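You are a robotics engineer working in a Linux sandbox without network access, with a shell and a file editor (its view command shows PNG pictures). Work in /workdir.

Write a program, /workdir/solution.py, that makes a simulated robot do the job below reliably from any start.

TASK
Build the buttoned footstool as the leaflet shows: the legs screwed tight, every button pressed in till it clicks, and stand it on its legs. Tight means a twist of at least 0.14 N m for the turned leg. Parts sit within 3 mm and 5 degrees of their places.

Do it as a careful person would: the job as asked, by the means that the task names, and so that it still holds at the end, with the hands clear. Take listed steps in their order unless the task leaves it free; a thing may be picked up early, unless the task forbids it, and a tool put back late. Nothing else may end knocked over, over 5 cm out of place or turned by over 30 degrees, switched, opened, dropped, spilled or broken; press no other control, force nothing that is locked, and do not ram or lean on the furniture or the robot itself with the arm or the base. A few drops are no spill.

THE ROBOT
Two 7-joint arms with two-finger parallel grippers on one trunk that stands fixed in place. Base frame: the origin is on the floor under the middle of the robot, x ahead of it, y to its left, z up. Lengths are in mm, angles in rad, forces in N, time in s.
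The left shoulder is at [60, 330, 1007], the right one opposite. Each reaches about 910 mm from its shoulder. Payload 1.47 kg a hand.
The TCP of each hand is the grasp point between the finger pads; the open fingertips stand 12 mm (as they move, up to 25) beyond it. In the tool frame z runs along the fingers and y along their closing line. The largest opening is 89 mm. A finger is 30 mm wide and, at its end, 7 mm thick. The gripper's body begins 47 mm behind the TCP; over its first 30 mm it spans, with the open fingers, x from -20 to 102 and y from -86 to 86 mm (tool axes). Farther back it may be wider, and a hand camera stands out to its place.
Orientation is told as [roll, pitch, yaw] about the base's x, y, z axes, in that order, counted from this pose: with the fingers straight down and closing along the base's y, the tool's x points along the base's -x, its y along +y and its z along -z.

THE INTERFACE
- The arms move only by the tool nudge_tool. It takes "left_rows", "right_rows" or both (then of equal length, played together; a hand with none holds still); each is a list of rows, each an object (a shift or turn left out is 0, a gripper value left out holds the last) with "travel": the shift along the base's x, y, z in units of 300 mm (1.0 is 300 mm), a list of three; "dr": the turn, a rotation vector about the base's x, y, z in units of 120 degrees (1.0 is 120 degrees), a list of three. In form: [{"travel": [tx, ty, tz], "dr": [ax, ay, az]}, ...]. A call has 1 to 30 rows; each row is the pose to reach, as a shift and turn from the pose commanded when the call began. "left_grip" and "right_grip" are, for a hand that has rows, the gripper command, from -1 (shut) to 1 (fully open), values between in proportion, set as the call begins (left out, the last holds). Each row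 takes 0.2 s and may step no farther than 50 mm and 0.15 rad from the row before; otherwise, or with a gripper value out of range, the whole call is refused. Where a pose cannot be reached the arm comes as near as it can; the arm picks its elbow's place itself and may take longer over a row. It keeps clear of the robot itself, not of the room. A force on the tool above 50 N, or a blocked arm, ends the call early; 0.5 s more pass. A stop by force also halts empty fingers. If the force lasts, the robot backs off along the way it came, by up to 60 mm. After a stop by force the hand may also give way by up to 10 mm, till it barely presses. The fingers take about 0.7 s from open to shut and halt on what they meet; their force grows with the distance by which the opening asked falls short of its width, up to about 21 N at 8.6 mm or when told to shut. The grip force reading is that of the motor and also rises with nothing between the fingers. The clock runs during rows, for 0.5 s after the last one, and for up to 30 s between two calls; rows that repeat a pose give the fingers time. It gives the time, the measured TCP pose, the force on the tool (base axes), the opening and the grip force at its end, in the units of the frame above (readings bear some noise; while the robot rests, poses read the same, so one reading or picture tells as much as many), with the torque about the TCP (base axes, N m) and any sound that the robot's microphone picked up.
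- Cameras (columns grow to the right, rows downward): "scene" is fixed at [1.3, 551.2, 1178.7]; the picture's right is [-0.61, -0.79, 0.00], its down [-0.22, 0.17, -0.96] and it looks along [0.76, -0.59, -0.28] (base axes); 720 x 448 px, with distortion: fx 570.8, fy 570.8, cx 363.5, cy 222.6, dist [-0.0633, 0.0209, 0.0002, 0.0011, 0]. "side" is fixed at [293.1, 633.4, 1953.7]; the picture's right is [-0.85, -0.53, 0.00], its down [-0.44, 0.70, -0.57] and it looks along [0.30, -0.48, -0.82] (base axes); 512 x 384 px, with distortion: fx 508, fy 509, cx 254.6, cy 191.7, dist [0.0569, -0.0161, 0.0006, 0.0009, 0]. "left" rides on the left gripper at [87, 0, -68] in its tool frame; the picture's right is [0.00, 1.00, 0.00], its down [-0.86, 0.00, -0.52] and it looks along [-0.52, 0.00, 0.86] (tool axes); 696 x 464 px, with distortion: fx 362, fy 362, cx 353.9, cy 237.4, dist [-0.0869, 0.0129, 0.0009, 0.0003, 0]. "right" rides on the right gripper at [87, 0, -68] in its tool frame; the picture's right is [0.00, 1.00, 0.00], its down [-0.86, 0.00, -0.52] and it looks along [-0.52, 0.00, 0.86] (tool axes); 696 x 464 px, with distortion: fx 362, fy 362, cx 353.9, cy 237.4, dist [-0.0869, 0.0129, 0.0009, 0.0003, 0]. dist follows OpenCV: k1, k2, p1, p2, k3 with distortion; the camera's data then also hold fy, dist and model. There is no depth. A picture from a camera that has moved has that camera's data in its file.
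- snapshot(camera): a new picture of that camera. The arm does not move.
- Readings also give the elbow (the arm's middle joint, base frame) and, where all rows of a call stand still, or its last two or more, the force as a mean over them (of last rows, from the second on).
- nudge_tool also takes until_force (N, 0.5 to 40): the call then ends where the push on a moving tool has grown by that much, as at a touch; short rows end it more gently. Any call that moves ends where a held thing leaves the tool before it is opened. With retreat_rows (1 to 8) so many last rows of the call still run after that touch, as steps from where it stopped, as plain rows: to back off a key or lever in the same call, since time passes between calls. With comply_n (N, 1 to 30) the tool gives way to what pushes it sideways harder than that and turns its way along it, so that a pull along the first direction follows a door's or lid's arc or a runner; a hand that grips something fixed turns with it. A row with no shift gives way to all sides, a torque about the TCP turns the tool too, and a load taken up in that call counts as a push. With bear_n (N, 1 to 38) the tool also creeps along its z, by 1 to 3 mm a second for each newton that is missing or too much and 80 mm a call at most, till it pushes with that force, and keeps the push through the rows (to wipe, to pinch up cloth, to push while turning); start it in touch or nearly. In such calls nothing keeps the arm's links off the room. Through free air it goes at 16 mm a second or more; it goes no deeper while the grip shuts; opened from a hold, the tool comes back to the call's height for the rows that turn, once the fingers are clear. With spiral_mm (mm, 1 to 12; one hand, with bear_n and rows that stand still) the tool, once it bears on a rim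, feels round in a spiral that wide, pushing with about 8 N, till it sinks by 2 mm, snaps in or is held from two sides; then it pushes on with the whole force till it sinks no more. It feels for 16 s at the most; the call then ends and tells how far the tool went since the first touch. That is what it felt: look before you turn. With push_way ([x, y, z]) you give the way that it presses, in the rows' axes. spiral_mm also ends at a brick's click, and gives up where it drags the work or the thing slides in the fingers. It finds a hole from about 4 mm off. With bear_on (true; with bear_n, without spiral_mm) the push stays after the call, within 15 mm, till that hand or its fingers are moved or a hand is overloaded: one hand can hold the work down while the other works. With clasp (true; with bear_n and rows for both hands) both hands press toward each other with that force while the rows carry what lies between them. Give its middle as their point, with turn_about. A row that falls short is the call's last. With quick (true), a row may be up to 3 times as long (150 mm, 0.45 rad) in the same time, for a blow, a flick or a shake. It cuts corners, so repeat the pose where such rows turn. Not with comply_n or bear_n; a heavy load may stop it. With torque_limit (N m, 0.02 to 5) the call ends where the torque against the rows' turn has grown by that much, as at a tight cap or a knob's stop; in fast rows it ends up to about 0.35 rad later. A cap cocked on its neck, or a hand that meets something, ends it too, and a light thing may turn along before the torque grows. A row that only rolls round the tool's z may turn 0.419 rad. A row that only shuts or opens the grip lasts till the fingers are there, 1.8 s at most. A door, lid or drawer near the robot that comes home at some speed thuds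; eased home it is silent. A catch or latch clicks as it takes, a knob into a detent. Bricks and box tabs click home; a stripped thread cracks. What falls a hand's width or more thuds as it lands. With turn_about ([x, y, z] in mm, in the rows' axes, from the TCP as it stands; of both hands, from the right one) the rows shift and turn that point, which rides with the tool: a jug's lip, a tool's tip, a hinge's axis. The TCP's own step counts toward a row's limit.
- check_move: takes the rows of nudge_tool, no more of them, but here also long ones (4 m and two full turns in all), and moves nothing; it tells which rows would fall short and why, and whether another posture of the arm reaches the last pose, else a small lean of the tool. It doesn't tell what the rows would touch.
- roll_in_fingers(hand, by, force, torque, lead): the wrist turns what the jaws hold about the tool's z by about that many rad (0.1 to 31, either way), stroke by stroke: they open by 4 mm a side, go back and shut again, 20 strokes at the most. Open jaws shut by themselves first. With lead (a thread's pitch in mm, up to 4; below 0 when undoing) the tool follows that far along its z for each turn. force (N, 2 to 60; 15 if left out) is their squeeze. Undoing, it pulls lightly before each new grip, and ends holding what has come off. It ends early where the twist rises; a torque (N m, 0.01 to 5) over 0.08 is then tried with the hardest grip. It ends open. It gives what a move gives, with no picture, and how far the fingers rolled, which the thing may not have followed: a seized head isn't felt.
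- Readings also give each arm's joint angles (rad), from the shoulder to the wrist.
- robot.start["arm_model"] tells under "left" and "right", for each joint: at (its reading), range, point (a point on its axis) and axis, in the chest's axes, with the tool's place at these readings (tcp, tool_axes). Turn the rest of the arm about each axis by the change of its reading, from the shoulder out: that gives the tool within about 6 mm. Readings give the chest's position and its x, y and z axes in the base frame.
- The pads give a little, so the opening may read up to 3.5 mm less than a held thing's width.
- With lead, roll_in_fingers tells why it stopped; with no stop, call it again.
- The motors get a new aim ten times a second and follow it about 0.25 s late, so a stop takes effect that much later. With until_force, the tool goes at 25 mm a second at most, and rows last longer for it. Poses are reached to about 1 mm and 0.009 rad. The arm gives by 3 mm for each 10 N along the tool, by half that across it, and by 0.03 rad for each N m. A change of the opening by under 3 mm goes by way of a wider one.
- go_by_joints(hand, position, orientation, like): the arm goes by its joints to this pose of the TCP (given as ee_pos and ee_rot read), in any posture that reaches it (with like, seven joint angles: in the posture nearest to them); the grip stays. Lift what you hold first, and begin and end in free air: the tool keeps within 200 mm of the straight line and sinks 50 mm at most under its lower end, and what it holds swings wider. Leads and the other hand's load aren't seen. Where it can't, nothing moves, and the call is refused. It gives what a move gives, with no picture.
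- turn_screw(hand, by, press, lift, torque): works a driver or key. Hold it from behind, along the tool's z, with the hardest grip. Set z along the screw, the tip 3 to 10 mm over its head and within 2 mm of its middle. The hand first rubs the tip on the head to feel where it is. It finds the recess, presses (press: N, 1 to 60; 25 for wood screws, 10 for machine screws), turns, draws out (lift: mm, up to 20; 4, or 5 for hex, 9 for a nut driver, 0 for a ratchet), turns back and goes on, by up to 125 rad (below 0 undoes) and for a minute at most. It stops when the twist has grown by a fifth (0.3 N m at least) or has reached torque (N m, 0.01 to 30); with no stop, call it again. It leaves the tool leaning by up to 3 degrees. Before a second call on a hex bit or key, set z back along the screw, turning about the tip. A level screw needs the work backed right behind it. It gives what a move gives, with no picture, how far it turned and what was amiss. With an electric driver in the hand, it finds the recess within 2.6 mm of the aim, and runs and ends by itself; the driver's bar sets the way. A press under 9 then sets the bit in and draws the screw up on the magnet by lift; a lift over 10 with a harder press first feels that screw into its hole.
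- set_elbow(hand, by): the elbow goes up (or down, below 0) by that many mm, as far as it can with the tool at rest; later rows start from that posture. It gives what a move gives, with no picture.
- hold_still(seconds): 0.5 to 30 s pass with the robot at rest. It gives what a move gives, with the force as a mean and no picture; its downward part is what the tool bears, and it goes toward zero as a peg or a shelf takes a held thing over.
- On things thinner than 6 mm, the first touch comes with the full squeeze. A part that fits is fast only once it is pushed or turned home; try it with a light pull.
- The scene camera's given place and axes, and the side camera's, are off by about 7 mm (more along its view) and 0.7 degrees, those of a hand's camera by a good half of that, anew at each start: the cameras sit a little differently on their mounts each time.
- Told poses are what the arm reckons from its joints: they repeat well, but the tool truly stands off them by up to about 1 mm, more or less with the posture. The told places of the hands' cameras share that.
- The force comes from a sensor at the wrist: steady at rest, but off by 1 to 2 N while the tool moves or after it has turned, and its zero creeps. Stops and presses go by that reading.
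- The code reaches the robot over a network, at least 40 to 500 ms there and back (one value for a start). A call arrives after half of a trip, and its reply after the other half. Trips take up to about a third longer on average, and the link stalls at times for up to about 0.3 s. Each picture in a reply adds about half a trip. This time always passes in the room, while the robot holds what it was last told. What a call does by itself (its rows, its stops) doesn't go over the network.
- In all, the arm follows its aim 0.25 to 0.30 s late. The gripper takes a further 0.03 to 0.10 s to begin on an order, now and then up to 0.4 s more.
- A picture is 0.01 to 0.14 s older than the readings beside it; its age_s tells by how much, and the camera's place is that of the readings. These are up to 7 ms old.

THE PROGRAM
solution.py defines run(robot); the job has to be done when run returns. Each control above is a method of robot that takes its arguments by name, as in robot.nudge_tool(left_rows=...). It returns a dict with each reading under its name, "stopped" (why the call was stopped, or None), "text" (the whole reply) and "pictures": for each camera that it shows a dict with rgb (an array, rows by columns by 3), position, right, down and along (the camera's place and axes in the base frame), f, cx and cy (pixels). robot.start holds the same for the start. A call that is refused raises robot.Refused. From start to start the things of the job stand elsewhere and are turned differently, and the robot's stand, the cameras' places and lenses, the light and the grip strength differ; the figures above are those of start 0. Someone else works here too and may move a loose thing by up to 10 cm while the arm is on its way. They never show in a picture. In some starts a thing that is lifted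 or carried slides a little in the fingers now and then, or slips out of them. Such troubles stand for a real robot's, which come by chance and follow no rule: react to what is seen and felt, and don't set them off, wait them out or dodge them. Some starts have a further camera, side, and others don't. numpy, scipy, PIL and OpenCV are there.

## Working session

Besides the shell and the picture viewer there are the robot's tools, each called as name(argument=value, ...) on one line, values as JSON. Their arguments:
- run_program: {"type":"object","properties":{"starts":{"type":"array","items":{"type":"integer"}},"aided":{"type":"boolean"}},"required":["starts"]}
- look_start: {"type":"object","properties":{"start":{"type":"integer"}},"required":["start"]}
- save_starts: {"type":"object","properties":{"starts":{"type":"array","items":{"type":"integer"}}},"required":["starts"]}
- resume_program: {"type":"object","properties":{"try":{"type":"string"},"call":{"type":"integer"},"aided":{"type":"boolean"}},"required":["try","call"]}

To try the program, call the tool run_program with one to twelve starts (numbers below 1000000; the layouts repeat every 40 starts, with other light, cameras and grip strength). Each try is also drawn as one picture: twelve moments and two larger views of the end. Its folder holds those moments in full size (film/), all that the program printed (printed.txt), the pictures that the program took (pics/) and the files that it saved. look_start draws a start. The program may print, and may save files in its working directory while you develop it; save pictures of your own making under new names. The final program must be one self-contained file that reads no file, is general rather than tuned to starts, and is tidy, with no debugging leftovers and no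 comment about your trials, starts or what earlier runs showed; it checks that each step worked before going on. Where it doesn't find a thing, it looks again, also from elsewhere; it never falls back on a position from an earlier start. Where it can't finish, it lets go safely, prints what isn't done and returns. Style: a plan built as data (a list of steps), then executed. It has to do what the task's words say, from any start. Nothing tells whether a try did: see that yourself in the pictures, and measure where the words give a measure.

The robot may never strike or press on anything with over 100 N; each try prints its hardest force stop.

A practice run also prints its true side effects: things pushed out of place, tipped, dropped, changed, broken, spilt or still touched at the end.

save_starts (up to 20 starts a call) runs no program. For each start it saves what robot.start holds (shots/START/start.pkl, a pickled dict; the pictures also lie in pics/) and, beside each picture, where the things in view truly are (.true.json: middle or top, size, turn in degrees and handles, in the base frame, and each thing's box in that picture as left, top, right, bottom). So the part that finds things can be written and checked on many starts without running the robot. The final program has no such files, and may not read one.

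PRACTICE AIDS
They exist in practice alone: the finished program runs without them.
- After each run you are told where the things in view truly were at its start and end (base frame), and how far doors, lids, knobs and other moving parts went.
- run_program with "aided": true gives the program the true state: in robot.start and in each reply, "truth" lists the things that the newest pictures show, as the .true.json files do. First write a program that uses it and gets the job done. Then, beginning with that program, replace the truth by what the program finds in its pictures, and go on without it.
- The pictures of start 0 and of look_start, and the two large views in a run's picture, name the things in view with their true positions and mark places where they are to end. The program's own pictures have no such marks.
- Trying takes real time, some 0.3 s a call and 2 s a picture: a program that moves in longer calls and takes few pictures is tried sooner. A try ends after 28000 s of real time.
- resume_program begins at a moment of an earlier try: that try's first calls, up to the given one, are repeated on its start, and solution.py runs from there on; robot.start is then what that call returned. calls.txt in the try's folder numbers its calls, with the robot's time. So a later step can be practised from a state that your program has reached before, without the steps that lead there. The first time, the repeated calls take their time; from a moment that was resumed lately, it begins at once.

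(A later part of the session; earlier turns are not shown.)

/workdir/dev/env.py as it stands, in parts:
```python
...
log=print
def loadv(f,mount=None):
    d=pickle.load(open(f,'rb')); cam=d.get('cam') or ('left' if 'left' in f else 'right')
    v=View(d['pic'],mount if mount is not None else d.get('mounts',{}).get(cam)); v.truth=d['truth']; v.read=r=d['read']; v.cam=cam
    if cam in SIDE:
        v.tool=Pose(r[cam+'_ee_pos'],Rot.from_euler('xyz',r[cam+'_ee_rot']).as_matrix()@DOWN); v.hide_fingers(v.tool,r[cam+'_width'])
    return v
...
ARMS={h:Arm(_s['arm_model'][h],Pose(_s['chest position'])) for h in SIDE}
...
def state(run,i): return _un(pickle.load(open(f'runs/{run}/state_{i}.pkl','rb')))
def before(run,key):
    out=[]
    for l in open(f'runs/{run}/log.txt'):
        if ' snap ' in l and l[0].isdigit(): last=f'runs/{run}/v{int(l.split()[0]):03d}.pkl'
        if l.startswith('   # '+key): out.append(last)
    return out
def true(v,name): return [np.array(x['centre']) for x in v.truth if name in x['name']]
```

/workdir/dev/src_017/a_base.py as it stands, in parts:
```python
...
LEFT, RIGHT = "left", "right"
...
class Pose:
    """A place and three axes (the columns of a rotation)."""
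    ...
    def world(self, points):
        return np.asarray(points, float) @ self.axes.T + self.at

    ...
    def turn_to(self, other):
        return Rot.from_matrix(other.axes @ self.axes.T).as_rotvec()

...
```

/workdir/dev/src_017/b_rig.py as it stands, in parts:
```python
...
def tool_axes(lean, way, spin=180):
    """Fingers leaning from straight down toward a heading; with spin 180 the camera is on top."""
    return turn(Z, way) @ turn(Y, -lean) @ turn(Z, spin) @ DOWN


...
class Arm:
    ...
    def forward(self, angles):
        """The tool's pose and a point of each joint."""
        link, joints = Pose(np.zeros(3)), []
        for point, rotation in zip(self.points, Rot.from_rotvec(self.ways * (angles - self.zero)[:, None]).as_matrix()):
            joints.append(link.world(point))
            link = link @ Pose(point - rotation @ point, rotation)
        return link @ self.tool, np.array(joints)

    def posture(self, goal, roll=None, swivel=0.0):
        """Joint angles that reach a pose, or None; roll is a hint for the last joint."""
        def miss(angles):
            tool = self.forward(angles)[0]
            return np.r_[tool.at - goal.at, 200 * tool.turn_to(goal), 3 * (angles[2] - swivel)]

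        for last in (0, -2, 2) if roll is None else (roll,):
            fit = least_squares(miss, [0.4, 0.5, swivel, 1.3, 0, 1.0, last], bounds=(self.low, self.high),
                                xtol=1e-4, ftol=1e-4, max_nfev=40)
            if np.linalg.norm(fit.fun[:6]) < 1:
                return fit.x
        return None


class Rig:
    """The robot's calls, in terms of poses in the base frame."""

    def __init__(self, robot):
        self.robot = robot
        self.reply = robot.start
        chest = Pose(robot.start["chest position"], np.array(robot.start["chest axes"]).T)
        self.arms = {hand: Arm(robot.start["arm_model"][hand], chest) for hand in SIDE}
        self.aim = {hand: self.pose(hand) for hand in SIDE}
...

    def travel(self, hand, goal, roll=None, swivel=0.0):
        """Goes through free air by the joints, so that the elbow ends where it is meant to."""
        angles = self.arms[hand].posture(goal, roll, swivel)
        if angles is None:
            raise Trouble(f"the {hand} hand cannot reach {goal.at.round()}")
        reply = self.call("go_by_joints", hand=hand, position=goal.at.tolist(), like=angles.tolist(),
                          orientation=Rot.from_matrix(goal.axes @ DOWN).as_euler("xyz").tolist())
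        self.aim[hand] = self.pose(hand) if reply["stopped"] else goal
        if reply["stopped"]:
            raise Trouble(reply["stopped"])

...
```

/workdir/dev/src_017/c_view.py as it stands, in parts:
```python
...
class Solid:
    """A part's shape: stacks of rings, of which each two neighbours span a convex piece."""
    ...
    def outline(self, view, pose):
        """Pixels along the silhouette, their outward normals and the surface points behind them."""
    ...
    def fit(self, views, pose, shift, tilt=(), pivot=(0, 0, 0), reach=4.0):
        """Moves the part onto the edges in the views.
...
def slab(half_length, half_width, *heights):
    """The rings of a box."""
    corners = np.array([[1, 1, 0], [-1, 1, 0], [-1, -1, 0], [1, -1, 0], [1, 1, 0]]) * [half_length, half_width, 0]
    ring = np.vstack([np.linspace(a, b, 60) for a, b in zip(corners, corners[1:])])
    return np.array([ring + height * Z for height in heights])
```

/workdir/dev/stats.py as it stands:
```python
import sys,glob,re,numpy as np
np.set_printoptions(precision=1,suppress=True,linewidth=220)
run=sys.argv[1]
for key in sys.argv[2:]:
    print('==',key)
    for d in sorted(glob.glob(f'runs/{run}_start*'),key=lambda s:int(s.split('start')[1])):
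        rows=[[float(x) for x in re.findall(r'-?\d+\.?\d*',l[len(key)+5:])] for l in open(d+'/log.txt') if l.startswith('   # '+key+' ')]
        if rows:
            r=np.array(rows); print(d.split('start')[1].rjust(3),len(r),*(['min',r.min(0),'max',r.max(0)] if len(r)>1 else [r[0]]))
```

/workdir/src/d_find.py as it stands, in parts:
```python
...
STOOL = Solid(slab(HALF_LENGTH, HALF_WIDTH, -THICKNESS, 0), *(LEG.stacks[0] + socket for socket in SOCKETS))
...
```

View /workdir/start0/pics/000_side.png

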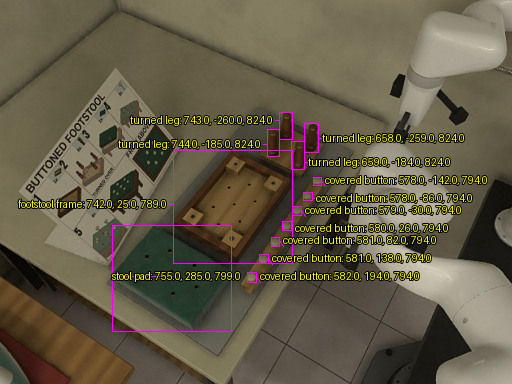

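```bash
cd /workdir && for s in 2 3 4 6 7 8 10 11 12; do echo "-- $s"; awk '/STEP 15/,/STEP 18/' runs/017_start$s/log.txt | grep -E '^   # (stool|pad in|toe|overlap|laid)|TRUE (stool pad|footstool)' | cut -c1-110 | head -24; done
```

```text
-- 2
      TRUE stool pad (797.0, 247.0, 1024.0) 1.0 52 [917.0, 1130.0]
   # stool [697.03 -53.59 862.92] 90.92
      TRUE stool pad (698.0, -56.0, 979.0) -89.0 14 [932.0, 1025.0]
   # pad in hand [ 4.05 -0.31  2.41] [-0.18 -0.15  0.32]
      TRUE stool pad (698.0, -53.0, 943.0) -89.0 13 [897.0, 989.0]
   # toe [-7.8  -1.28 12.  ] [13.35  0.68 -0.23]
      TRUE stool pad (700.0, -53.0, 945.0) -89.0 14 [897.0, 993.0]
   # toe [-8.75  1.8  11.99] [14.23 -0.55 -0.17]
      TRUE stool pad (696.0, -54.0, 945.0) -89.0 14 [897.0, 993.0]
   # toe [-7.23 -2.85 12.  ] [14.14  0.71  0.05]
      TRUE stool pad (704.0, -53.0, 945.0) -89.0 14 [897.0, 992.0]
   # toe [-8.97  6.48 11.8 ] [14.15 -0.67  0.25]
      TRUE stool pad (693.0, -54.0, 945.0) -89.0 14 [896.0, 994.0]
   # toe [-8.24 -6.09 11.67] [14.4   1.01 -0.19]
   # overlap 19.84 [-119.88   -0.73   -2.63]
      TRUE stool pad (697.0, -55.0, 910.0) -89.0 5 [885.0, 935.0]
   # laid [ 0.45 -1.04  5.64] [-0.03  4.82 -0.44]
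   # laid [ 0.43 -0.59  5.41] [ 0.08  4.9  -0.43]
   # laid [ 0.5  -0.23  5.9 ] [ 0.03  4.87 -0.39]
      TRUE footstool frame (700.0, -54.0, 879.0) 91.0 0 [859.0, 899.0]
      TRUE stool pad (698.0, -54.0, 910.0) -89.0 5 [885.0, 935.0]
   # laid [0.41 0.17 5.34] [ 0.08  4.88 -0.31]
   # laid [0.27 0.26 5.61] [ 0.09  4.95 -0.28]
-- 3
      TRUE stool pad (811.0, 243.0, 1024.0) 0.0 52 [917.0, 1130.0]
   # stool [708.69 -51.86 858.68] 89.72
      TRUE stool pad (709.0, -48.0, 976.0) -90.0 14 [928.0, 1023.0]
   # pad in hand [-1.42 -0.3  -0.95] [-0.23 -0.15  0.06]
      TRUE stool pad (709.0, -52.0, 932.0) -90.0 14 [885.0, 980.0]
   # toe [-8.12 -0.04 -0.08] [13.96 -0.    0.07]
   # overlap 25.27 [-119.61   -0.15   -4.63]
      TRUE stool pad (710.0, -53.0, 903.0) -90.0 0 [885.0, 921.0]
   # laid [ 0.31  0.46 -0.96] [-0.14  0.11  0.17]
-- 4
      TRUE stool pad (815.0, 290.0, 1023.0) 0.0 51 [917.0, 1129.0]
   # stool [706.58  -9.25 858.79] 90.11
      TRUE stool pad (708.0, -10.0, 978.0) -89.0 13 [932.0, 1023.0]
   # pad in hand [ 3.6   2.43 -0.31] [-0.65  0.08  0.4 ]
      TRUE stool pad (706.0, -8.0, 934.0) -90.0 14 [886.0, 981.0]
   # toe [-8.66  0.28  1.76] [13.9  -0.26  0.08]
   # overlap 19.98 [-118.49   -0.69   -4.99]
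      TRUE stool pad (706.0, -9.0, 903.0) -90.0 0 [885.0, 921.0]
   # laid [ 0.48 -0.12 -0.71] [-0.07  0.12  0.01]
-- 6
      TRUE stool pad (811.0, 241.0, 1023.0) -2.0 52 [916.0, 1129.0]
   # stool [699.2  -48.49 859.04] 86.96
      TRUE stool pad (698.0, -50.0, 978.0) -93.0 14 [932.0, 1024.0]
   # pad in hand [ 1.79 -1.38  0.51] [-0.57 -0.22 -0.35]
      TRUE stool pad (699.0, -50.0, 933.0) -93.0 14 [886.0, 980.0]
   # toe [-8.29 -0.02 -0.49] [14.   -0.76 -0.09]
   # overlap 21.85 [-118.96    0.3    -4.68]
      TRUE footstool frame (698.0, -50.0, 879.0) 87.0 0 [859.0, 899.0]
      TRUE stool pad (698.0, -50.0, 903.0) -93.0 0 [885.0, 921.0]
   # laid [ 0.94 -0.2  -1.15] [0.23 0.07 0.03]
-- 7
      TRUE stool pad (821.0, 275.0, 1023.0) -1.0 52 [917.0, 1129.0]
   # stool [707.66 -19.82 859.12] 88.34
      TRUE stool pad (708.0, -20.0, 977.0) -92.0 13 [931.0, 1023.0]
   # pad in hand [1.76 0.96 0.11] [-0.31  0.1  -0.05]
      TRUE stool pad (707.0, -20.0, 932.0) -92.0 14 [886.0, 978.0]
   # toe [-7.75  0.45  0.16] [13.72 -0.72  0.13]
   # overlap 22.04 [-118.33    0.2    -5.34]
      TRUE footstool frame (707.0, -20.0, 879.0) 88.0 0 [859.0, 899.0]
      TRUE stool pad (707.0, -20.0, 903.0) -92.0 0 [885.0, 921.0]
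   # laid [ 0.29 -0.39 -0.8 ] [ 0.21 -0.15  0.08]
-- 8
      TRUE stool pad (807.0, 282.0, 1023.0) 0.0 52 [917.0, 1129.0]
   # stool [698.29 -15.29 859.  ] 89.72
      TRUE stool pad (698.0, -14.0, 976.0) -90.0 13 [931.0, 1022.0]
   # pad in hand [1.61 0.12 0.19] [-0.77 -0.3   0.46]
      TRUE stool pad (698.0, -15.0, 945.0) -91.0 14 [898.0, 991.0]
   # toe [-7.92 -1.8  12.71] [13.47 -0.17 -0.39]
      TRUE footstool frame (699.0, -15.0, 879.0) 90.0 0 [859.0, 899.0]
      TRUE stool pad (702.0, -15.0, 945.0) -90.0 14 [898.0, 993.0]
   # toe [-8.22  3.78 13.2 ] [13.9  -0.98  0.11]
      TRUE stool pad (697.0, -15.0, 945.0) -91.0 14 [897.0, 993.0]
   # toe [-8.   -2.22 12.37] [13.87  0.48 -0.02]
      TRUE stool pad (703.0, -15.0, 947.0) -90.0 15 [898.0, 995.0]
   # toe [-8.65  4.37 13.32] [14.3  -0.71  0.02]
      TRUE stool pad (694.0, -15.0, 945.0) -91.0 14 [897.0, 993.0]
   # toe [-7.61 -5.01 12.68] [13.86  0.21 -0.11]
   # overlap 21.9 [-119.65   -0.21   -1.29]
      TRUE stool pad (697.0, -15.0, 910.0) -91.0 5 [885.0, 935.0]
   # laid [0.21 0.5  5.66] [ 0.15  4.91 -0.42]
      TRUE stool pad (699.0, -15.0, 903.0) -90.0 0 [885.0, 921.0]
   # laid [-0.3   0.33 -1.16] [ 0.11 -0.17  0.01]
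-- 10
      TRUE stool pad (834.0, 249.0, 1024.0) -3.0 52 [917.0, 1130.0]
   # stool [711.05 -42.83 859.16] 87.03
      TRUE stool pad (711.0, -42.0, 977.0) -93.0 14 [930.0, 1023.0]
   # pad in hand [ 1.26 -0.48 -0.12] [-0.37 -0.19  0.2 ]
      TRUE stool pad (712.0, -42.0, 932.0) -93.0 14 [885.0, 979.0]
   # toe [-8.16 -0.75 -0.23] [13.79 -0.77 -0.2 ]
   # overlap 22.51 [-119.      0.41   -4.74]
      TRUE stool pad (712.0, -43.0, 903.0) -93.0 0 [885.0, 921.0]
   # laid [ 0.79  0.07 -0.84] [-0.07  0.11 -0.06]
-- 11
      TRUE stool pad (819.0, 266.0, 1023.0) -2.0 52 [917.0, 1129.0]
   # stool [699.75 -21.91 858.24] 86.28
      TRUE stool pad (699.0, -20.0, 976.0) -93.0 14 [929.0, 1022.0]
   # pad in hand [-0.87 -1.23 -2.03] [-0.35  0.3  -0.06]
      TRUE stool pad (700.0, -24.0, 933.0) -94.0 14 [886.0, 980.0]
   # toe [-8.14  0.62 -0.47] [14.1  -1.03  0.09]
   # overlap 24.63 [-118.77    0.74   -4.64]
      TRUE stool pad (700.0, -23.0, 903.0) -94.0 0 [885.0, 921.0]
   # laid [-0.03  1.03 -1.21] [ 0.31  0.05 -0.09]
-- 12
      TRUE stool pad (814.0, 293.0, 1023.0) -1.0 52 [916.0, 1130.0]
   # stool [701.55   0.26 859.56] 88.0
      TRUE stool pad (701.0, 1.0, 976.0) -92.0 14 [929.0, 1023.0]
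   # pad in hand [ 1.85  0.38 -0.33] [ 0.24 -0.14  0.12]
      TRUE stool pad (702.0, 0.0, 933.0) -92.0 14 [886.0, 979.0]
   # toe [-8.11  0.81  1.5 ] [13.74 -0.39  0.04]
   # overlap 22.3 [-117.63   -0.46   -5.05]
      TRUE stool pad (701.0, -1.0, 903.0) -92.0 0 [885.0, 921.0]
   # laid [ 1.26 -0.06 -0.33] [ 0.1   0.03 -0.01]
```

```bash
cd /workdir && awk '/STEP 14/,0' runs/017_start1/log.txt | grep -v 'covered button' | cut -c1-210; echo; awk '/STEP 30/,0' runs/017_start11/log.txt | cut -c1-210
```

```text
   # === STEP 14 pick the pad up call 236 t 476.9 cpu 8
237 go_by L t 480.1 [693.7, 273.6, 986.6] F [-0.5, 0.3, 0.3] T [-0.1, 0.04, -0.07] w 53.5 g 0.1 q [0.1, 0.2, -0.0, 1.9, 0.0, 0.5, -0.0] ey 317
238 snap left
      TRUE footstool frame (714.0, -30.0, 879.0) 92.0 0 [859.0, 899.0]
      TRUE turned leg (778.0, -130.0, 821.0) -104.0 0 [769.0, 874.0]
      TRUE turned leg (654.0, -133.0, 821.0) 167.0 0 [769.0, 874.0]
      TRUE turned leg (773.0, 74.0, 821.0) -119.0 0 [769.0, 874.0]
      TRUE turned leg (649.0, 70.0, 821.0) 80.0 0 [769.0, 874.0]
   # pad [751.34 267.56 816.8 ] 0.23
239 go_by L t 483.3 [649.7, 266.9, 899.8] F [-0.2, 0.0, 0.2] T [-0.05, 0.06, -0.05] w 53.5 g 0.1 q [0.4, 0.2, -0.4, 2.3, -0.2, -0.0, 1.9] ey 296
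240 nudge L t 485.1 [649.2, 267.1, 816.3] F [-0.1, 0.3, 0.3] T [-0.08, 0.08, -0.07] w 79.5 g 0.0 q [0.4, 0.5, -0.3, 2.3, -0.2, -0.2, 1.9] ey 276
241 nudge L t 487.5 [649.1, 267.1, 809.6] F [-0.2, 0.0, 0.1] T [0.01, -0.02, -0.01] w 79.5 g 0.1 q [0.4, 0.5, -0.3, 2.3, -0.1, -0.3, 1.9] ey 274
      ! stopped in row 9 (left hand): touch
   # board touch [-0.32 -0.04 -0.24]
242 nudge L t 489.5 [661.7, 267.6, 810.0] F [-0.4, 0.0, -0.5] T [0.0, -0.06, -0.02] w 79.5 g 0.2 q [0.4, 0.5, -0.3, 2.2, -0.2, -0.2, 1.9] ey 276
243 nudge L t 495.2 [758.2, 267.8, 987.4] F [-0.6, -0.3, -0.2] T [0.03, -0.02, 0.01] w 79.5 g 0.2 q [0.2, 0.4, -0.1, 1.8, -0.0, 0.3, 1.7] ey 302
244 nudge L t 497.2 [767.8, 268.0, 974.3] F [-0.9, 0.1, -0.2] T [0.0, -0.03, -0.01] w 79.5 g 0.3 q [0.2, 0.4, -0.1, 1.7, -0.0, 0.3, 1.7] ey 300
245 nudge L t 498.0 [760.8, 267.3, 973.0] F [-0.2, -0.1, -0.7] T [0.01, -0.04, 0.01] w 67.7 g 0.1 q [0.2, 0.4, -0.1, 1.8, -0.0, 0.3, 1.7] ey 300
246 nudge L t 499.3 [754.9, 268.0, 971.2] F [-0.3, 0.0, -0.5] T [0.01, -0.02, 0.0] w 56.1 g 0.1 q [0.2, 0.4, -0.2, 1.8, -0.0, 0.3, 1.7] ey 301
247 nudge L t 500.6 [749.1, 267.9, 969.1] F [-0.7, -0.2, -0.1] T [0.01, -0.04, 0.0] w 43.9 g 0.6 q [0.2, 0.4, -0.2, 1.8, -0.1, 0.3, 1.7] ey 301
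248 nudge L t 502.6 [744.8, 267.6, 967.8] F [-1.3, 0.4, 2.7] T [0.13, -0.29, 0.0] w 36.0 g 27.8 q [0.2, 0.4, -0.2, 1.8, -0.1, 0.2, 1.7] ey 300
249 nudge L t 505.4 [745.2, 267.2, 1060.9] F [-0.1, 0.1, 0.6] T [-0.01, 0.02, -0.02] w 0.0 g 22.2 q [0.2, 0.3, -0.2, 1.7, -0.0, 0.5, 1.7] ey 306
      ! stopped in row 12 (left hand): the held thing left the tool; the commanded pose is now the measured one
   # TROUBLE Trouble('stopped in row 12 (left hand): the held thing left the tool; the commanded pose is now the measured one') ['go', 'pick_pad', 'shift', 'move', 'move_both', 'follow']

   # === STEP 30 set button 4 call 384 t 760.5 cpu 10
385 go_by R t 762.4 [548.9, -152.2, 993.4] F [0.3, -0.1, 0.4] T [0.01, 0.02, 0.0] w 38.0 g 0.1 q [0.4, -0.0, 0.0, 2.1, -0.2, 0.8, -2.6] ey -314
386 nudge R t 764.1 [558.4, -151.6, 860.9] F [-0.3, -0.4, 0.3] T [0.06, -0.02, 0.02] w 38.0 g 0.1 q [0.3, 0.2, 0.0, 2.2, -0.3, 0.5, -2.5] ey -293
387 snap right
      TRUE covered button (660.0, 18.0, 906.0) -74.0 0 [881.0, 931.0]
   # head [ 0.52 -0.03  0.02] 1.0
388 nudge R t 765.9 [559.1, -151.3, 829.0] F [0.0, -0.2, 0.4] T [0.04, 0.02, 0.02] w 38.0 g 0.0 q [0.3, 0.3, 0.0, 2.2, -0.3, 0.4, -2.5] ey -287
389 nudge R t 767.4 [559.1, -151.4, 829.2] F [0.1, -0.4, 0.6] T [0.05, 0.03, 0.02] w 22.8 g 27.7 q [0.3, 0.3, 0.0, 2.2, -0.3, 0.4, -2.5] ey -287
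390 nudge R t 770.0 [558.9, -151.4, 1038.7] F [0.1, -0.3, -0.5] T [0.03, -0.01, 0.02] w 22.8 g 28.0 q [0.3, -0.0, 0.1, 2.0, -0.1, 0.9, -2.6] ey -313
391 nudge R t 771.9 [554.0, -28.5, 1061.7] F [-0.3, -0.3, 0.4] T [0.05, -0.02, 0.01] w 22.8 g 27.9 q [0.4, 0.1, 0.2, 1.7, -0.2, 1.1, -2.6] ey -284
392 snap right
      TRUE covered button (559.0, -28.0, 1026.0) -82.0 1 [1001.0, 1052.0]
   # stem score 0.96
   # tip [-2.12  1.52  0.  ]
   # stem score 0.96
393 nudge R t 774.1 [652.1, -59.0, 997.2] F [-0.3, -0.1, 0.0] T [0.0, -0.03, 0.0] w 22.8 g 28.0 q [0.4, 0.4, 0.1, 1.5, -0.2, 0.9, -2.7] ey -264
394 snap right
      TRUE covered button (656.0, -58.0, 962.0) -82.0 1 [937.0, 987.0]
   # eyelet [0.48 0.25 0.  ]
395 nudge R t 775.4 [652.4, -58.2, 986.6] F [-0.1, -0.3, 0.0] T [0.04, -0.01, 0.01] w 22.8 g 28.4 q [0.4, 0.4, 0.1, 1.5, -0.2, 0.9, -2.7] ey -263
396 nudge R t 777.7 [652.7, -58.0, 970.3] F [-0.1, -0.1, 0.2] T [0.0, -0.02, 0.01] w 22.8 g 28.0 q [0.4, 0.4, 0.1, 1.6, -0.2, 0.9, -2.7] ey -262
   # peck [0. 0. 0.] [  0.3   -0.02 -10.95]
397 nudge R t 779.6 [652.8, -58.0, 950.4] F [-0.6, -0.3, 2.6] T [0.0, 0.03, 0.0] w 22.8 g 27.5 q [0.4, 0.4, 0.1, 1.6, -0.2, 0.8, -2.7] ey -261
   # in [  0.4   -0.02 -30.85]
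398 nudge R t 780.9 [652.6, -56.7, 949.6] F [0.1, 1.5, 2.7] T [0.03, 0.07, 0.01] w 34.0 g 0.0 q [0.4, 0.4, 0.1, 1.6, -0.2, 0.8, -2.7] ey -261
399 nudge R t 781.8 [651.8, -58.0, 975.3] F [0.4, -0.4, -0.8] T [0.05, 0.03, 0.02] w 34.0 g 0.1 q [0.4, 0.4, 0.1, 1.6, -0.2, 0.9, -2.7] ey -263
   # === STEP 31 press button 4 call 399 t 781.8 cpu 10
400 snap right
      TRUE covered button (657.0, -57.0, 907.0) -81.0 0 [883.0, 932.0]
   # loose [0.07 0.59 7.6 ] 1.0 6
401 nudge R t 783.2 [661.6, -54.8, 967.2] F [0.0, 0.0, 0.2] T [0.01, 0.03, 0.0] w 0.0 g 22.6 q [0.4, 0.5, 0.1, 1.5, -0.2, 0.9, -2.7] ey -260
402 nudge R t 786.6 [661.1, -55.2, 959.3] F [-0.6, -0.3, 1.2] T [-0.02, 0.03, 0.0] w 0.0 g 21.8 q [0.4, 0.5, 0.1, 1.5, -0.2, 0.9, -2.7] ey -260
      ! stopped in row 13 (right hand): touch
   # pressed [-0.19 -0.02  2.06] 6
403 nudge R t 787.7 [661.4, -55.3, 1008.6] F [0.3, -0.1, -0.7] T [0.02, 0.01, 0.0] w 38.0 g 0.0 q [0.4, 0.4, 0.1, 1.4, -0.2, 1.0, -2.7] ey -262
   # === STEP 32 take the hand away call 403 t 787.7 cpu 10
404 go_by R t 791.2 [469.6, -270.2, 1020.0] F [-0.1, -0.7, -0.6] T [0.11, -0.03, -0.02] w 38.0 g 0.0 q [0.1, -0.2, 0.0, 2.1, 0.0, 1.2, -0.4] ey -331
```

```bash
cd /workdir && cat > dev/t10.py <<'EOF'
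exec(open('dev/env.py').read())
UP = Solid(*STOOL.stacks, slab(120, 80, -62, -40))
for s in (1,2,3,4,6,7,8,10,11,12):
    run=f'017_start{s}'
    fr=state(run,12)['job']['frame']
    for f in before(run,'side'):
        v=loadv(f); t=time.time(); seen,share=STOOL.fit([v],fr,np.diag([4,4,1]),0.02*np.eye(3),reach=8)
        tl=np.mean(true(v,'turned leg'),0); tf=true(v,'frame')[0]
        print(s,v.cam[0],'assumed-true',fr.world([0,0,-20])-tf,'seen-true',seen.world([0,0,-20])-tf,[x['tilt'] for x in v.truth if 'frame' in x['name']],round(share,2),round(time.time()-t,2))
    if s in (1,2): continue
    st=state(run,18)['job']; fr=st['frame']; v=loadv(before(run,'laid')[-1])
    seen,share=UP.fit([v],fr,[3*X,3*Y],[0.02*Z],reach=5)
    tf=np.mean(true(v,'turned leg')+true(v,'frame'),0) if len(true(v,'turned leg'))==4 else true(v,'frame')[0]
    print('   UP assumed-true',(fr.at-tf)[:2],'seen-true',(seen.at-tf)[:2],np.degrees(fr.turn_to(seen))[2].round(2),round(share,2),'pad-true',(st['pad'].at-true(v,'pad')[0])[:2])
px=UP.outline(v,seen)[0]
im=np.clip(v.rgb[...,::-1]*1.4,0,255).astype(np.uint8).copy()
for p in px: cv2.circle(im,tuple(p.astype(int)),0,(0,255,255),-1)
cv2.imwrite('my/up.png',im)
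EOF
python3 dev/t10.py; python3 dev/stats.py 017 'in hand' tip | cut -c1-150; python3 -c "
exec(open('dev/env.py').read())
print(ARMS['left'].low,ARMS['left'].high)"
```

```text
1 l assumed-true [ 0.84 -0.36 -0.2 ] seen-true [ 0.81 -1.16  0.29] [91] 0.96 0.11
1 r assumed-true [-0.16  0.64 -0.2 ] seen-true [ 0.24  0.74 -0.58] [90] 0.92 0.1
2 l assumed-true [-5.42  0.93  0.92] seen-true [-1.5   1.63 -1.11] [90] 0.98 0.09
2 r assumed-true [-2.42  1.93  3.92] seen-true [-2.1  -0.63 -2.36] [90] 0.88 0.09
3 l assumed-true [-3.34 -1.53 -0.32] seen-true [ 0.42  0.25 -0.9 ] [90] 0.93 0.09
3 r assumed-true [-3.34 -1.53 -0.32] seen-true [ 0.16  1.34 -0.78] [90] 0.87 0.1
   UP assumed-true [-0.91  0.14] seen-true [-1.84 -1.2 ] 0.06 0.74 pad-true [-0.93  0.79]
4 l assumed-true [ 0.19 -0.57 -0.21] seen-true [-0.05 -1.16 -0.59] [90] 0.94 0.1
4 r assumed-true [ 0.19  0.43 -0.21] seen-true [1.86 0.53 0.3 ] [90] 0.94 0.1
   UP assumed-true [ 0.58 -1.25] seen-true [ 0.23 -2.44] 0.04 0.83 pad-true [ 0.43 -0.77]
6 l assumed-true [-0.01  1.2   0.04] seen-true [ 2.04  0.58 -1.3 ] [90] 0.98 0.1
6 r assumed-true [-0.01  1.2   0.04] seen-true [ 0.36  2.87 -0.24] [90] 0.86 0.1
   UP assumed-true [0.8  1.11] seen-true [-0.18 -0.24] 0.08 0.7 pad-true [0.89 0.58]
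7 l assumed-true [-0.02 -0.52  0.12] seen-true [ 1.44 -0.81 -0.13] [90] 0.97 0.09
7 r assumed-true [-1.02 -0.52  0.12] seen-true [0.77 0.32 0.31] [90] 0.88 0.1
   UP assumed-true [ 0.66 -0.02] seen-true [-0.23 -1.62] 0.05 0.81 pad-true [ 0.23 -0.08]
8 l assumed-true [-0.24 -0.29 -0.  ] seen-true [-0.51 -1.05 -0.18] [90] 0.97 0.09
8 r assumed-true [-0.24  0.71 -0.  ] seen-true [0.95 1.05 0.43] [90] 0.86 0.09
   UP assumed-true [-0.11 -0.29] seen-true [-1.09 -1.68] 0.04 0.63 pad-true [-0.45 -0.02]
10 l assumed-true [0.03 0.52 0.16] seen-true [-0.27  0.23  0.26] [90] 0.97 0.1
10 r assumed-true [0.03 0.52 0.16] seen-true [ 0.11  1.18 -0.33] [90] 0.87 0.09
   UP assumed-true [-1.15 -0.43] seen-true [-1.61 -1.77] 0.01 0.81 pad-true [-0.98 -0.65]
11 l assumed-true [ 1.95  0.79 -0.76] seen-true [ 1.66 -0.39  0.88] [91] 0.97 0.1
11 r assumed-true [-0.05  0.79 -0.76] seen-true [1.57 3.16 1.35] [90] 0.91 0.09
   UP assumed-true [-0.05  1.29] seen-true [-0.54 -0.13] 0.05 0.68 pad-true [0.69 1.05]
12 l assumed-true [0.2  0.52 0.56] seen-true [0.92 0.52 0.67] [90] 0.98 0.11
12 r assumed-true [0.2  0.52 0.56] seen-true [ 1.76 -0.83 -1.07] [90] 0.92 0.1
   UP assumed-true [0.95 0.26] seen-true [ 0.52 -0.99] -0.0 0.86 pad-true [0.44 0.01]
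== in hand
  1 4 min [-0.  -0.4 -0.8 -0.  -0.   1.   0.9] max [4.3 0.3 1.9 0.  0.  1.  1. ]
  2 4 min [ 0.5 -0.5 -0.4 -0.  -0.   1.   0.9] max [ 3.6  0.2 -0.  -0.   0.   1.   1. ]
  3 4 min [ 0.4 -0.4 -0.1 -0.   0.   1.   0.9] max [0.6 0.  0.2 0.  0.  1.  1. ]
  4 4 min [ 0.1  0.1 -0.7 -0.  -0.   1.   0.9] max [ 0.8  1.2  0.1 -0.  -0.   1.   0.9]
  6 4 min [-0.7  0.2 -0.6  0.  -0.   1.   0.8] max [1.4 0.7 2.1 0.  0.  1.  1. ]
  7 4 min [-0.1 -0.1 -0.8 -0.  -0.   1.   0.9] max [ 0.2  0.4  0.2 -0.  -0.   1.   1. ]
  8 4 min [ 0.  -0.4 -0.7  0.   0.   1.   0.9] max [ 0.5  0.1 -0.4  0.   0.   1.   0.9]
 10 4 min [-0.3  0.  -0.6 -0.  -0.   1.   0.9] max [ 0.2  0.7  0.  -0.  -0.   1.   1. ]
 11 4 min [ 0.1 -0.4 -0.6  0.   0.   1.   0.9] max [ 0.5  0.1 -0.1  0.   0.   1.   1. ]
 12 4 min [ 0.6 -0.4 -0.9 -0.  -0.   1.   0.9] max [ 0.8  0.2 -0.7  0.  -0.   1.   1. ]
== tip
  3 7 min [-5.2  0.5  0. ] max [3.3 7.3 0. ]
  4 7 min [-3.6  0.6  0. ] max [-2.2  1.7  0. ]
  6 8 min [-2.9  0.3  0. ] max [1.4 3.8 0. ]
  7 7 min [-3.4  0.8  0. ] max [-2.2  1.9  0. ]
  8 7 min [-3.   0.9  0. ] max [-1.1  2.3  0. ]
 10 7 min [-3.6  1.   0. ] max [-1.8  2.   0. ]
 11 7 min [-3.   1.1  0. ] max [-1.4  1.7  0. ]
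 12 7 min [-3.5  0.1  0. ] max [-2.4  1.5  0. ]
[-2.97 -1.94 -2.97  0.45 -2.97 -1.58 -2.97] [2.97 1.98 2.97 3.08 2.97 3.03 2.97]
```

View /workdir/my/up.png

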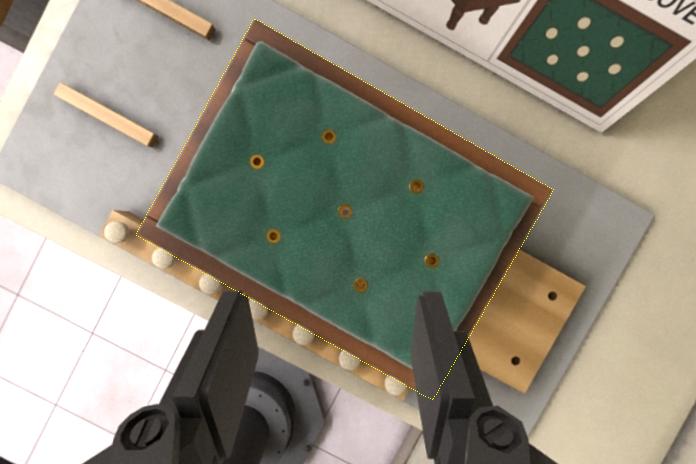

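```bash
cd /workdir && python3 - <<'EOF'
import re
def sub(path, old, new):
    s=open(path).read(); assert s.count(old)==1,(path,old[:50],s.count(old)); open(path,'w').write(s.replace(old,new))
def between(path,a,b,new):
    s=open(path).read(); i=s.index(a); j=s.index(b,i) if b else len(s); open(path,'w').write(s[:i]+new+s[j:])
B='src/b_rig.py'
between(B,'    def posture(self','class Rig:','''    def posture(self, goal, swivel=0.0):
        """Joint angles that reach a pose with the third joint near the given swivel (rad), or None."""
        def miss(angles, weight):
            tool = self.forward(angles)[0]
            return np.r_[tool.at - goal.at, 200 * tool.turn_to(goal), weight * (angles[2] - swivel)]

        guesses = [[0.4, 0.5, swivel, 1.3, 0, 1.0, roll] for roll in (0, -2, 2)]
        for weight in (60, 3):
            for index, guess in enumerate(guesses):
                fit = least_squares(miss, guess, bounds=(self.low, self.high), args=(weight,),
                                    xtol=1e-4, ftol=1e-4, max_nfev=40)
                if np.linalg.norm(fit.fun[:6]) < 1 and abs(fit.x[2] - swivel) < 0.45 and abs(fit.fun[6]) < 6:
                    return fit.x
                guesses[index] = fit.x
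        return None


''')
sub(B,'def travel(self, hand, goal, roll=None, swivel=0.0):','def travel(self, hand, goal, swivel=0.0):')
sub(B,'.posture(goal, roll, swivel)','.posture(goal, swivel)')
EOF
cat > dev/t11.py <<'EOF'
exec(open('dev/env.py').read())
import json,re
print(open('runs/017_start3/calls.txt').read()[:900])
EOF
python3 dev/t11.py; grep go_by runs/017_start3/log.txt | tail -3 | cut -c1-220
```

```text
1 3.0 s go_by_joints
2 5.9 s go_by_joints
3 6.1 s snapshot
4 8.8 s go_by_joints
5 9.1 s snapshot
6 13.0 s go_by_joints
7 13.2 s snapshot
8 15.6 s go_by_joints
9 15.9 s snapshot
10 19.6 s go_by_joints
11 19.8 s snapshot
12 23.5 s go_by_joints
13 26.4 s go_by_joints
14 26.7 s snapshot
15 29.4 s go_by_joints
16 29.6 s snapshot
17 32.7 s go_by_joints
18 33.0 s snapshot
19 34.5 s go_by_joints
20 34.8 s snapshot
21 37.7 s go_by_joints
22 38.0 s snapshot
23 41.9 s go_by_joints
24 48.4 s go_by_joints
25 49.9 s nudge_tool
26 50.1 s snapshot
27 51.8 s nudge_tool
28 53.6 s nudge_tool
29 55.0 s nudge_tool
30 56.5 s nudge_tool
31 58.7 s nudge_tool
32 59.0 s snapshot
33 60.4 s nudge_tool
34 63.0 s nudge_tool
35 64.6 s nudge_tool
36 66.7 s nudge_tool
37 68.0 s go_by_joints
38 68.2 s snapshot
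39 69.8 s nudge_tool
40 72.5 s nudge_tool
41 73.9 s nudge_tool
42 78.4 s nudge_tool
43 80.4 s nudge_tool
44 84.1
351 go_by R t 751.6 [560.6, -77.4, 993.7] F [-0.1, 0.0, -0.1] T [0.01, 0.0, 0.01] w 38.0 g 0.1 q [0.5, 0.1, 0.1, 2.0, -0.3, 0.8, -2.5] ey -294
370 go_by R t 782.5 [560.3, -133.2, 993.6] F [-0.3, 0.1, -0.1] T [-0.01, -0.05, 0.0] w 38.0 g 0.0 q [0.3, 0.0, 0.1, 2.0, -0.2, 0.8, -2.6] ey -307
389 go_by R t 814.0 [614.5, -144.8, 963.8] F [-0.3, -0.1, -0.3] T [0.0, -0.04, 0.0] w 38.0 g 0.1 q [-0.6, 0.5, 1.1, 1.8, -0.5, 1.0, -2.5] ey -381
```

```bash
cd /workdir && cat > dev/t11.py <<'EOF'
exec(open('dev/env.py').read())
n=0;t0=time.time()
for s in (1,3,6,10,12):
    for l in open(f'runs/017_start{s}/log.txt'):
        if ' go_by ' in l:
            hand=LEFT if ' go_by L' in l else RIGHT
            q=np.array(eval(l.split(' q ')[1].split(' ey')[0]))
            sw=min((0,-0.3,-0.6),key=lambda x:abs(x-q[2]))
            g=ARMS[hand].forward(q)[0]
            p=ARMS[hand].posture(g,sw); n+=1
            if p is None or np.abs(p-q).max()>0.45: print(s,l.split()[0],hand,g.at,q,p)
print(n,time.time()-t0)
for x in (555,565,575,590):
  for y in (-200,-170,-140):
    p=ARMS[RIGHT].posture(Pose([x-15,y,994],tool_axes(22,0,0))); print(x,y,p,ARMS[RIGHT].forward(p)[1][3])
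EOF
python3 dev/t11.py
```

```text
3 389 right [ 599.86 -135.89  941.18] [-0.6  0.5  1.1  1.8 -0.5  1.  -2.5] [ 0.33  0.26  0.    1.82  0.05  0.91 -2.86]
263 2.23473858833313
555 -200 [ 0.3  -0.16 -0.    2.27 -0.18  0.68 -2.73] [  63.6  -328.89 1304.51]
555 -170 [ 0.36 -0.13 -0.    2.23 -0.21  0.69 -2.64] [  72.81 -325.14 1304.22]
555 -140 [ 0.42 -0.09 -0.    2.19 -0.24  0.71 -2.56] [  83.03 -319.59 1303.46]
565 -200 [ 0.29 -0.13 -0.    2.24 -0.17  0.67 -2.73] [  72.67 -326.19 1304.24]
565 -170 [ 0.35 -0.1  -0.    2.2  -0.21  0.69 -2.65] [  81.42 -322.06 1303.65]
565 -140 [ 0.42 -0.06 -0.    2.16 -0.23  0.71 -2.57] [  91.18 -316.24 1302.57]
575 -200 [ 0.29 -0.1  -0.    2.2  -0.17  0.68 -2.74] [  81.69 -323.63 1303.67]
575 -170 [ 0.35 -0.07 -0.    2.17 -0.2   0.69 -2.66] [  90.02 -319.12 1302.81]
575 -140 [ 0.41 -0.03 -0.    2.12 -0.23  0.71 -2.59] [  99.34 -313.03 1301.43]
590 -200 [ 0.28 -0.05 -0.    2.15 -0.16  0.68 -2.76] [  95.14 -320.01 1302.28]
590 -170 [ 0.34 -0.02 -0.    2.12 -0.19  0.69 -2.68] [ 102.9  -314.96 1301.04]
590 -140 [ 0.4   0.01 -0.    2.07 -0.22  0.71 -2.6 ] [ 111.6  -308.46 1299.23]
```

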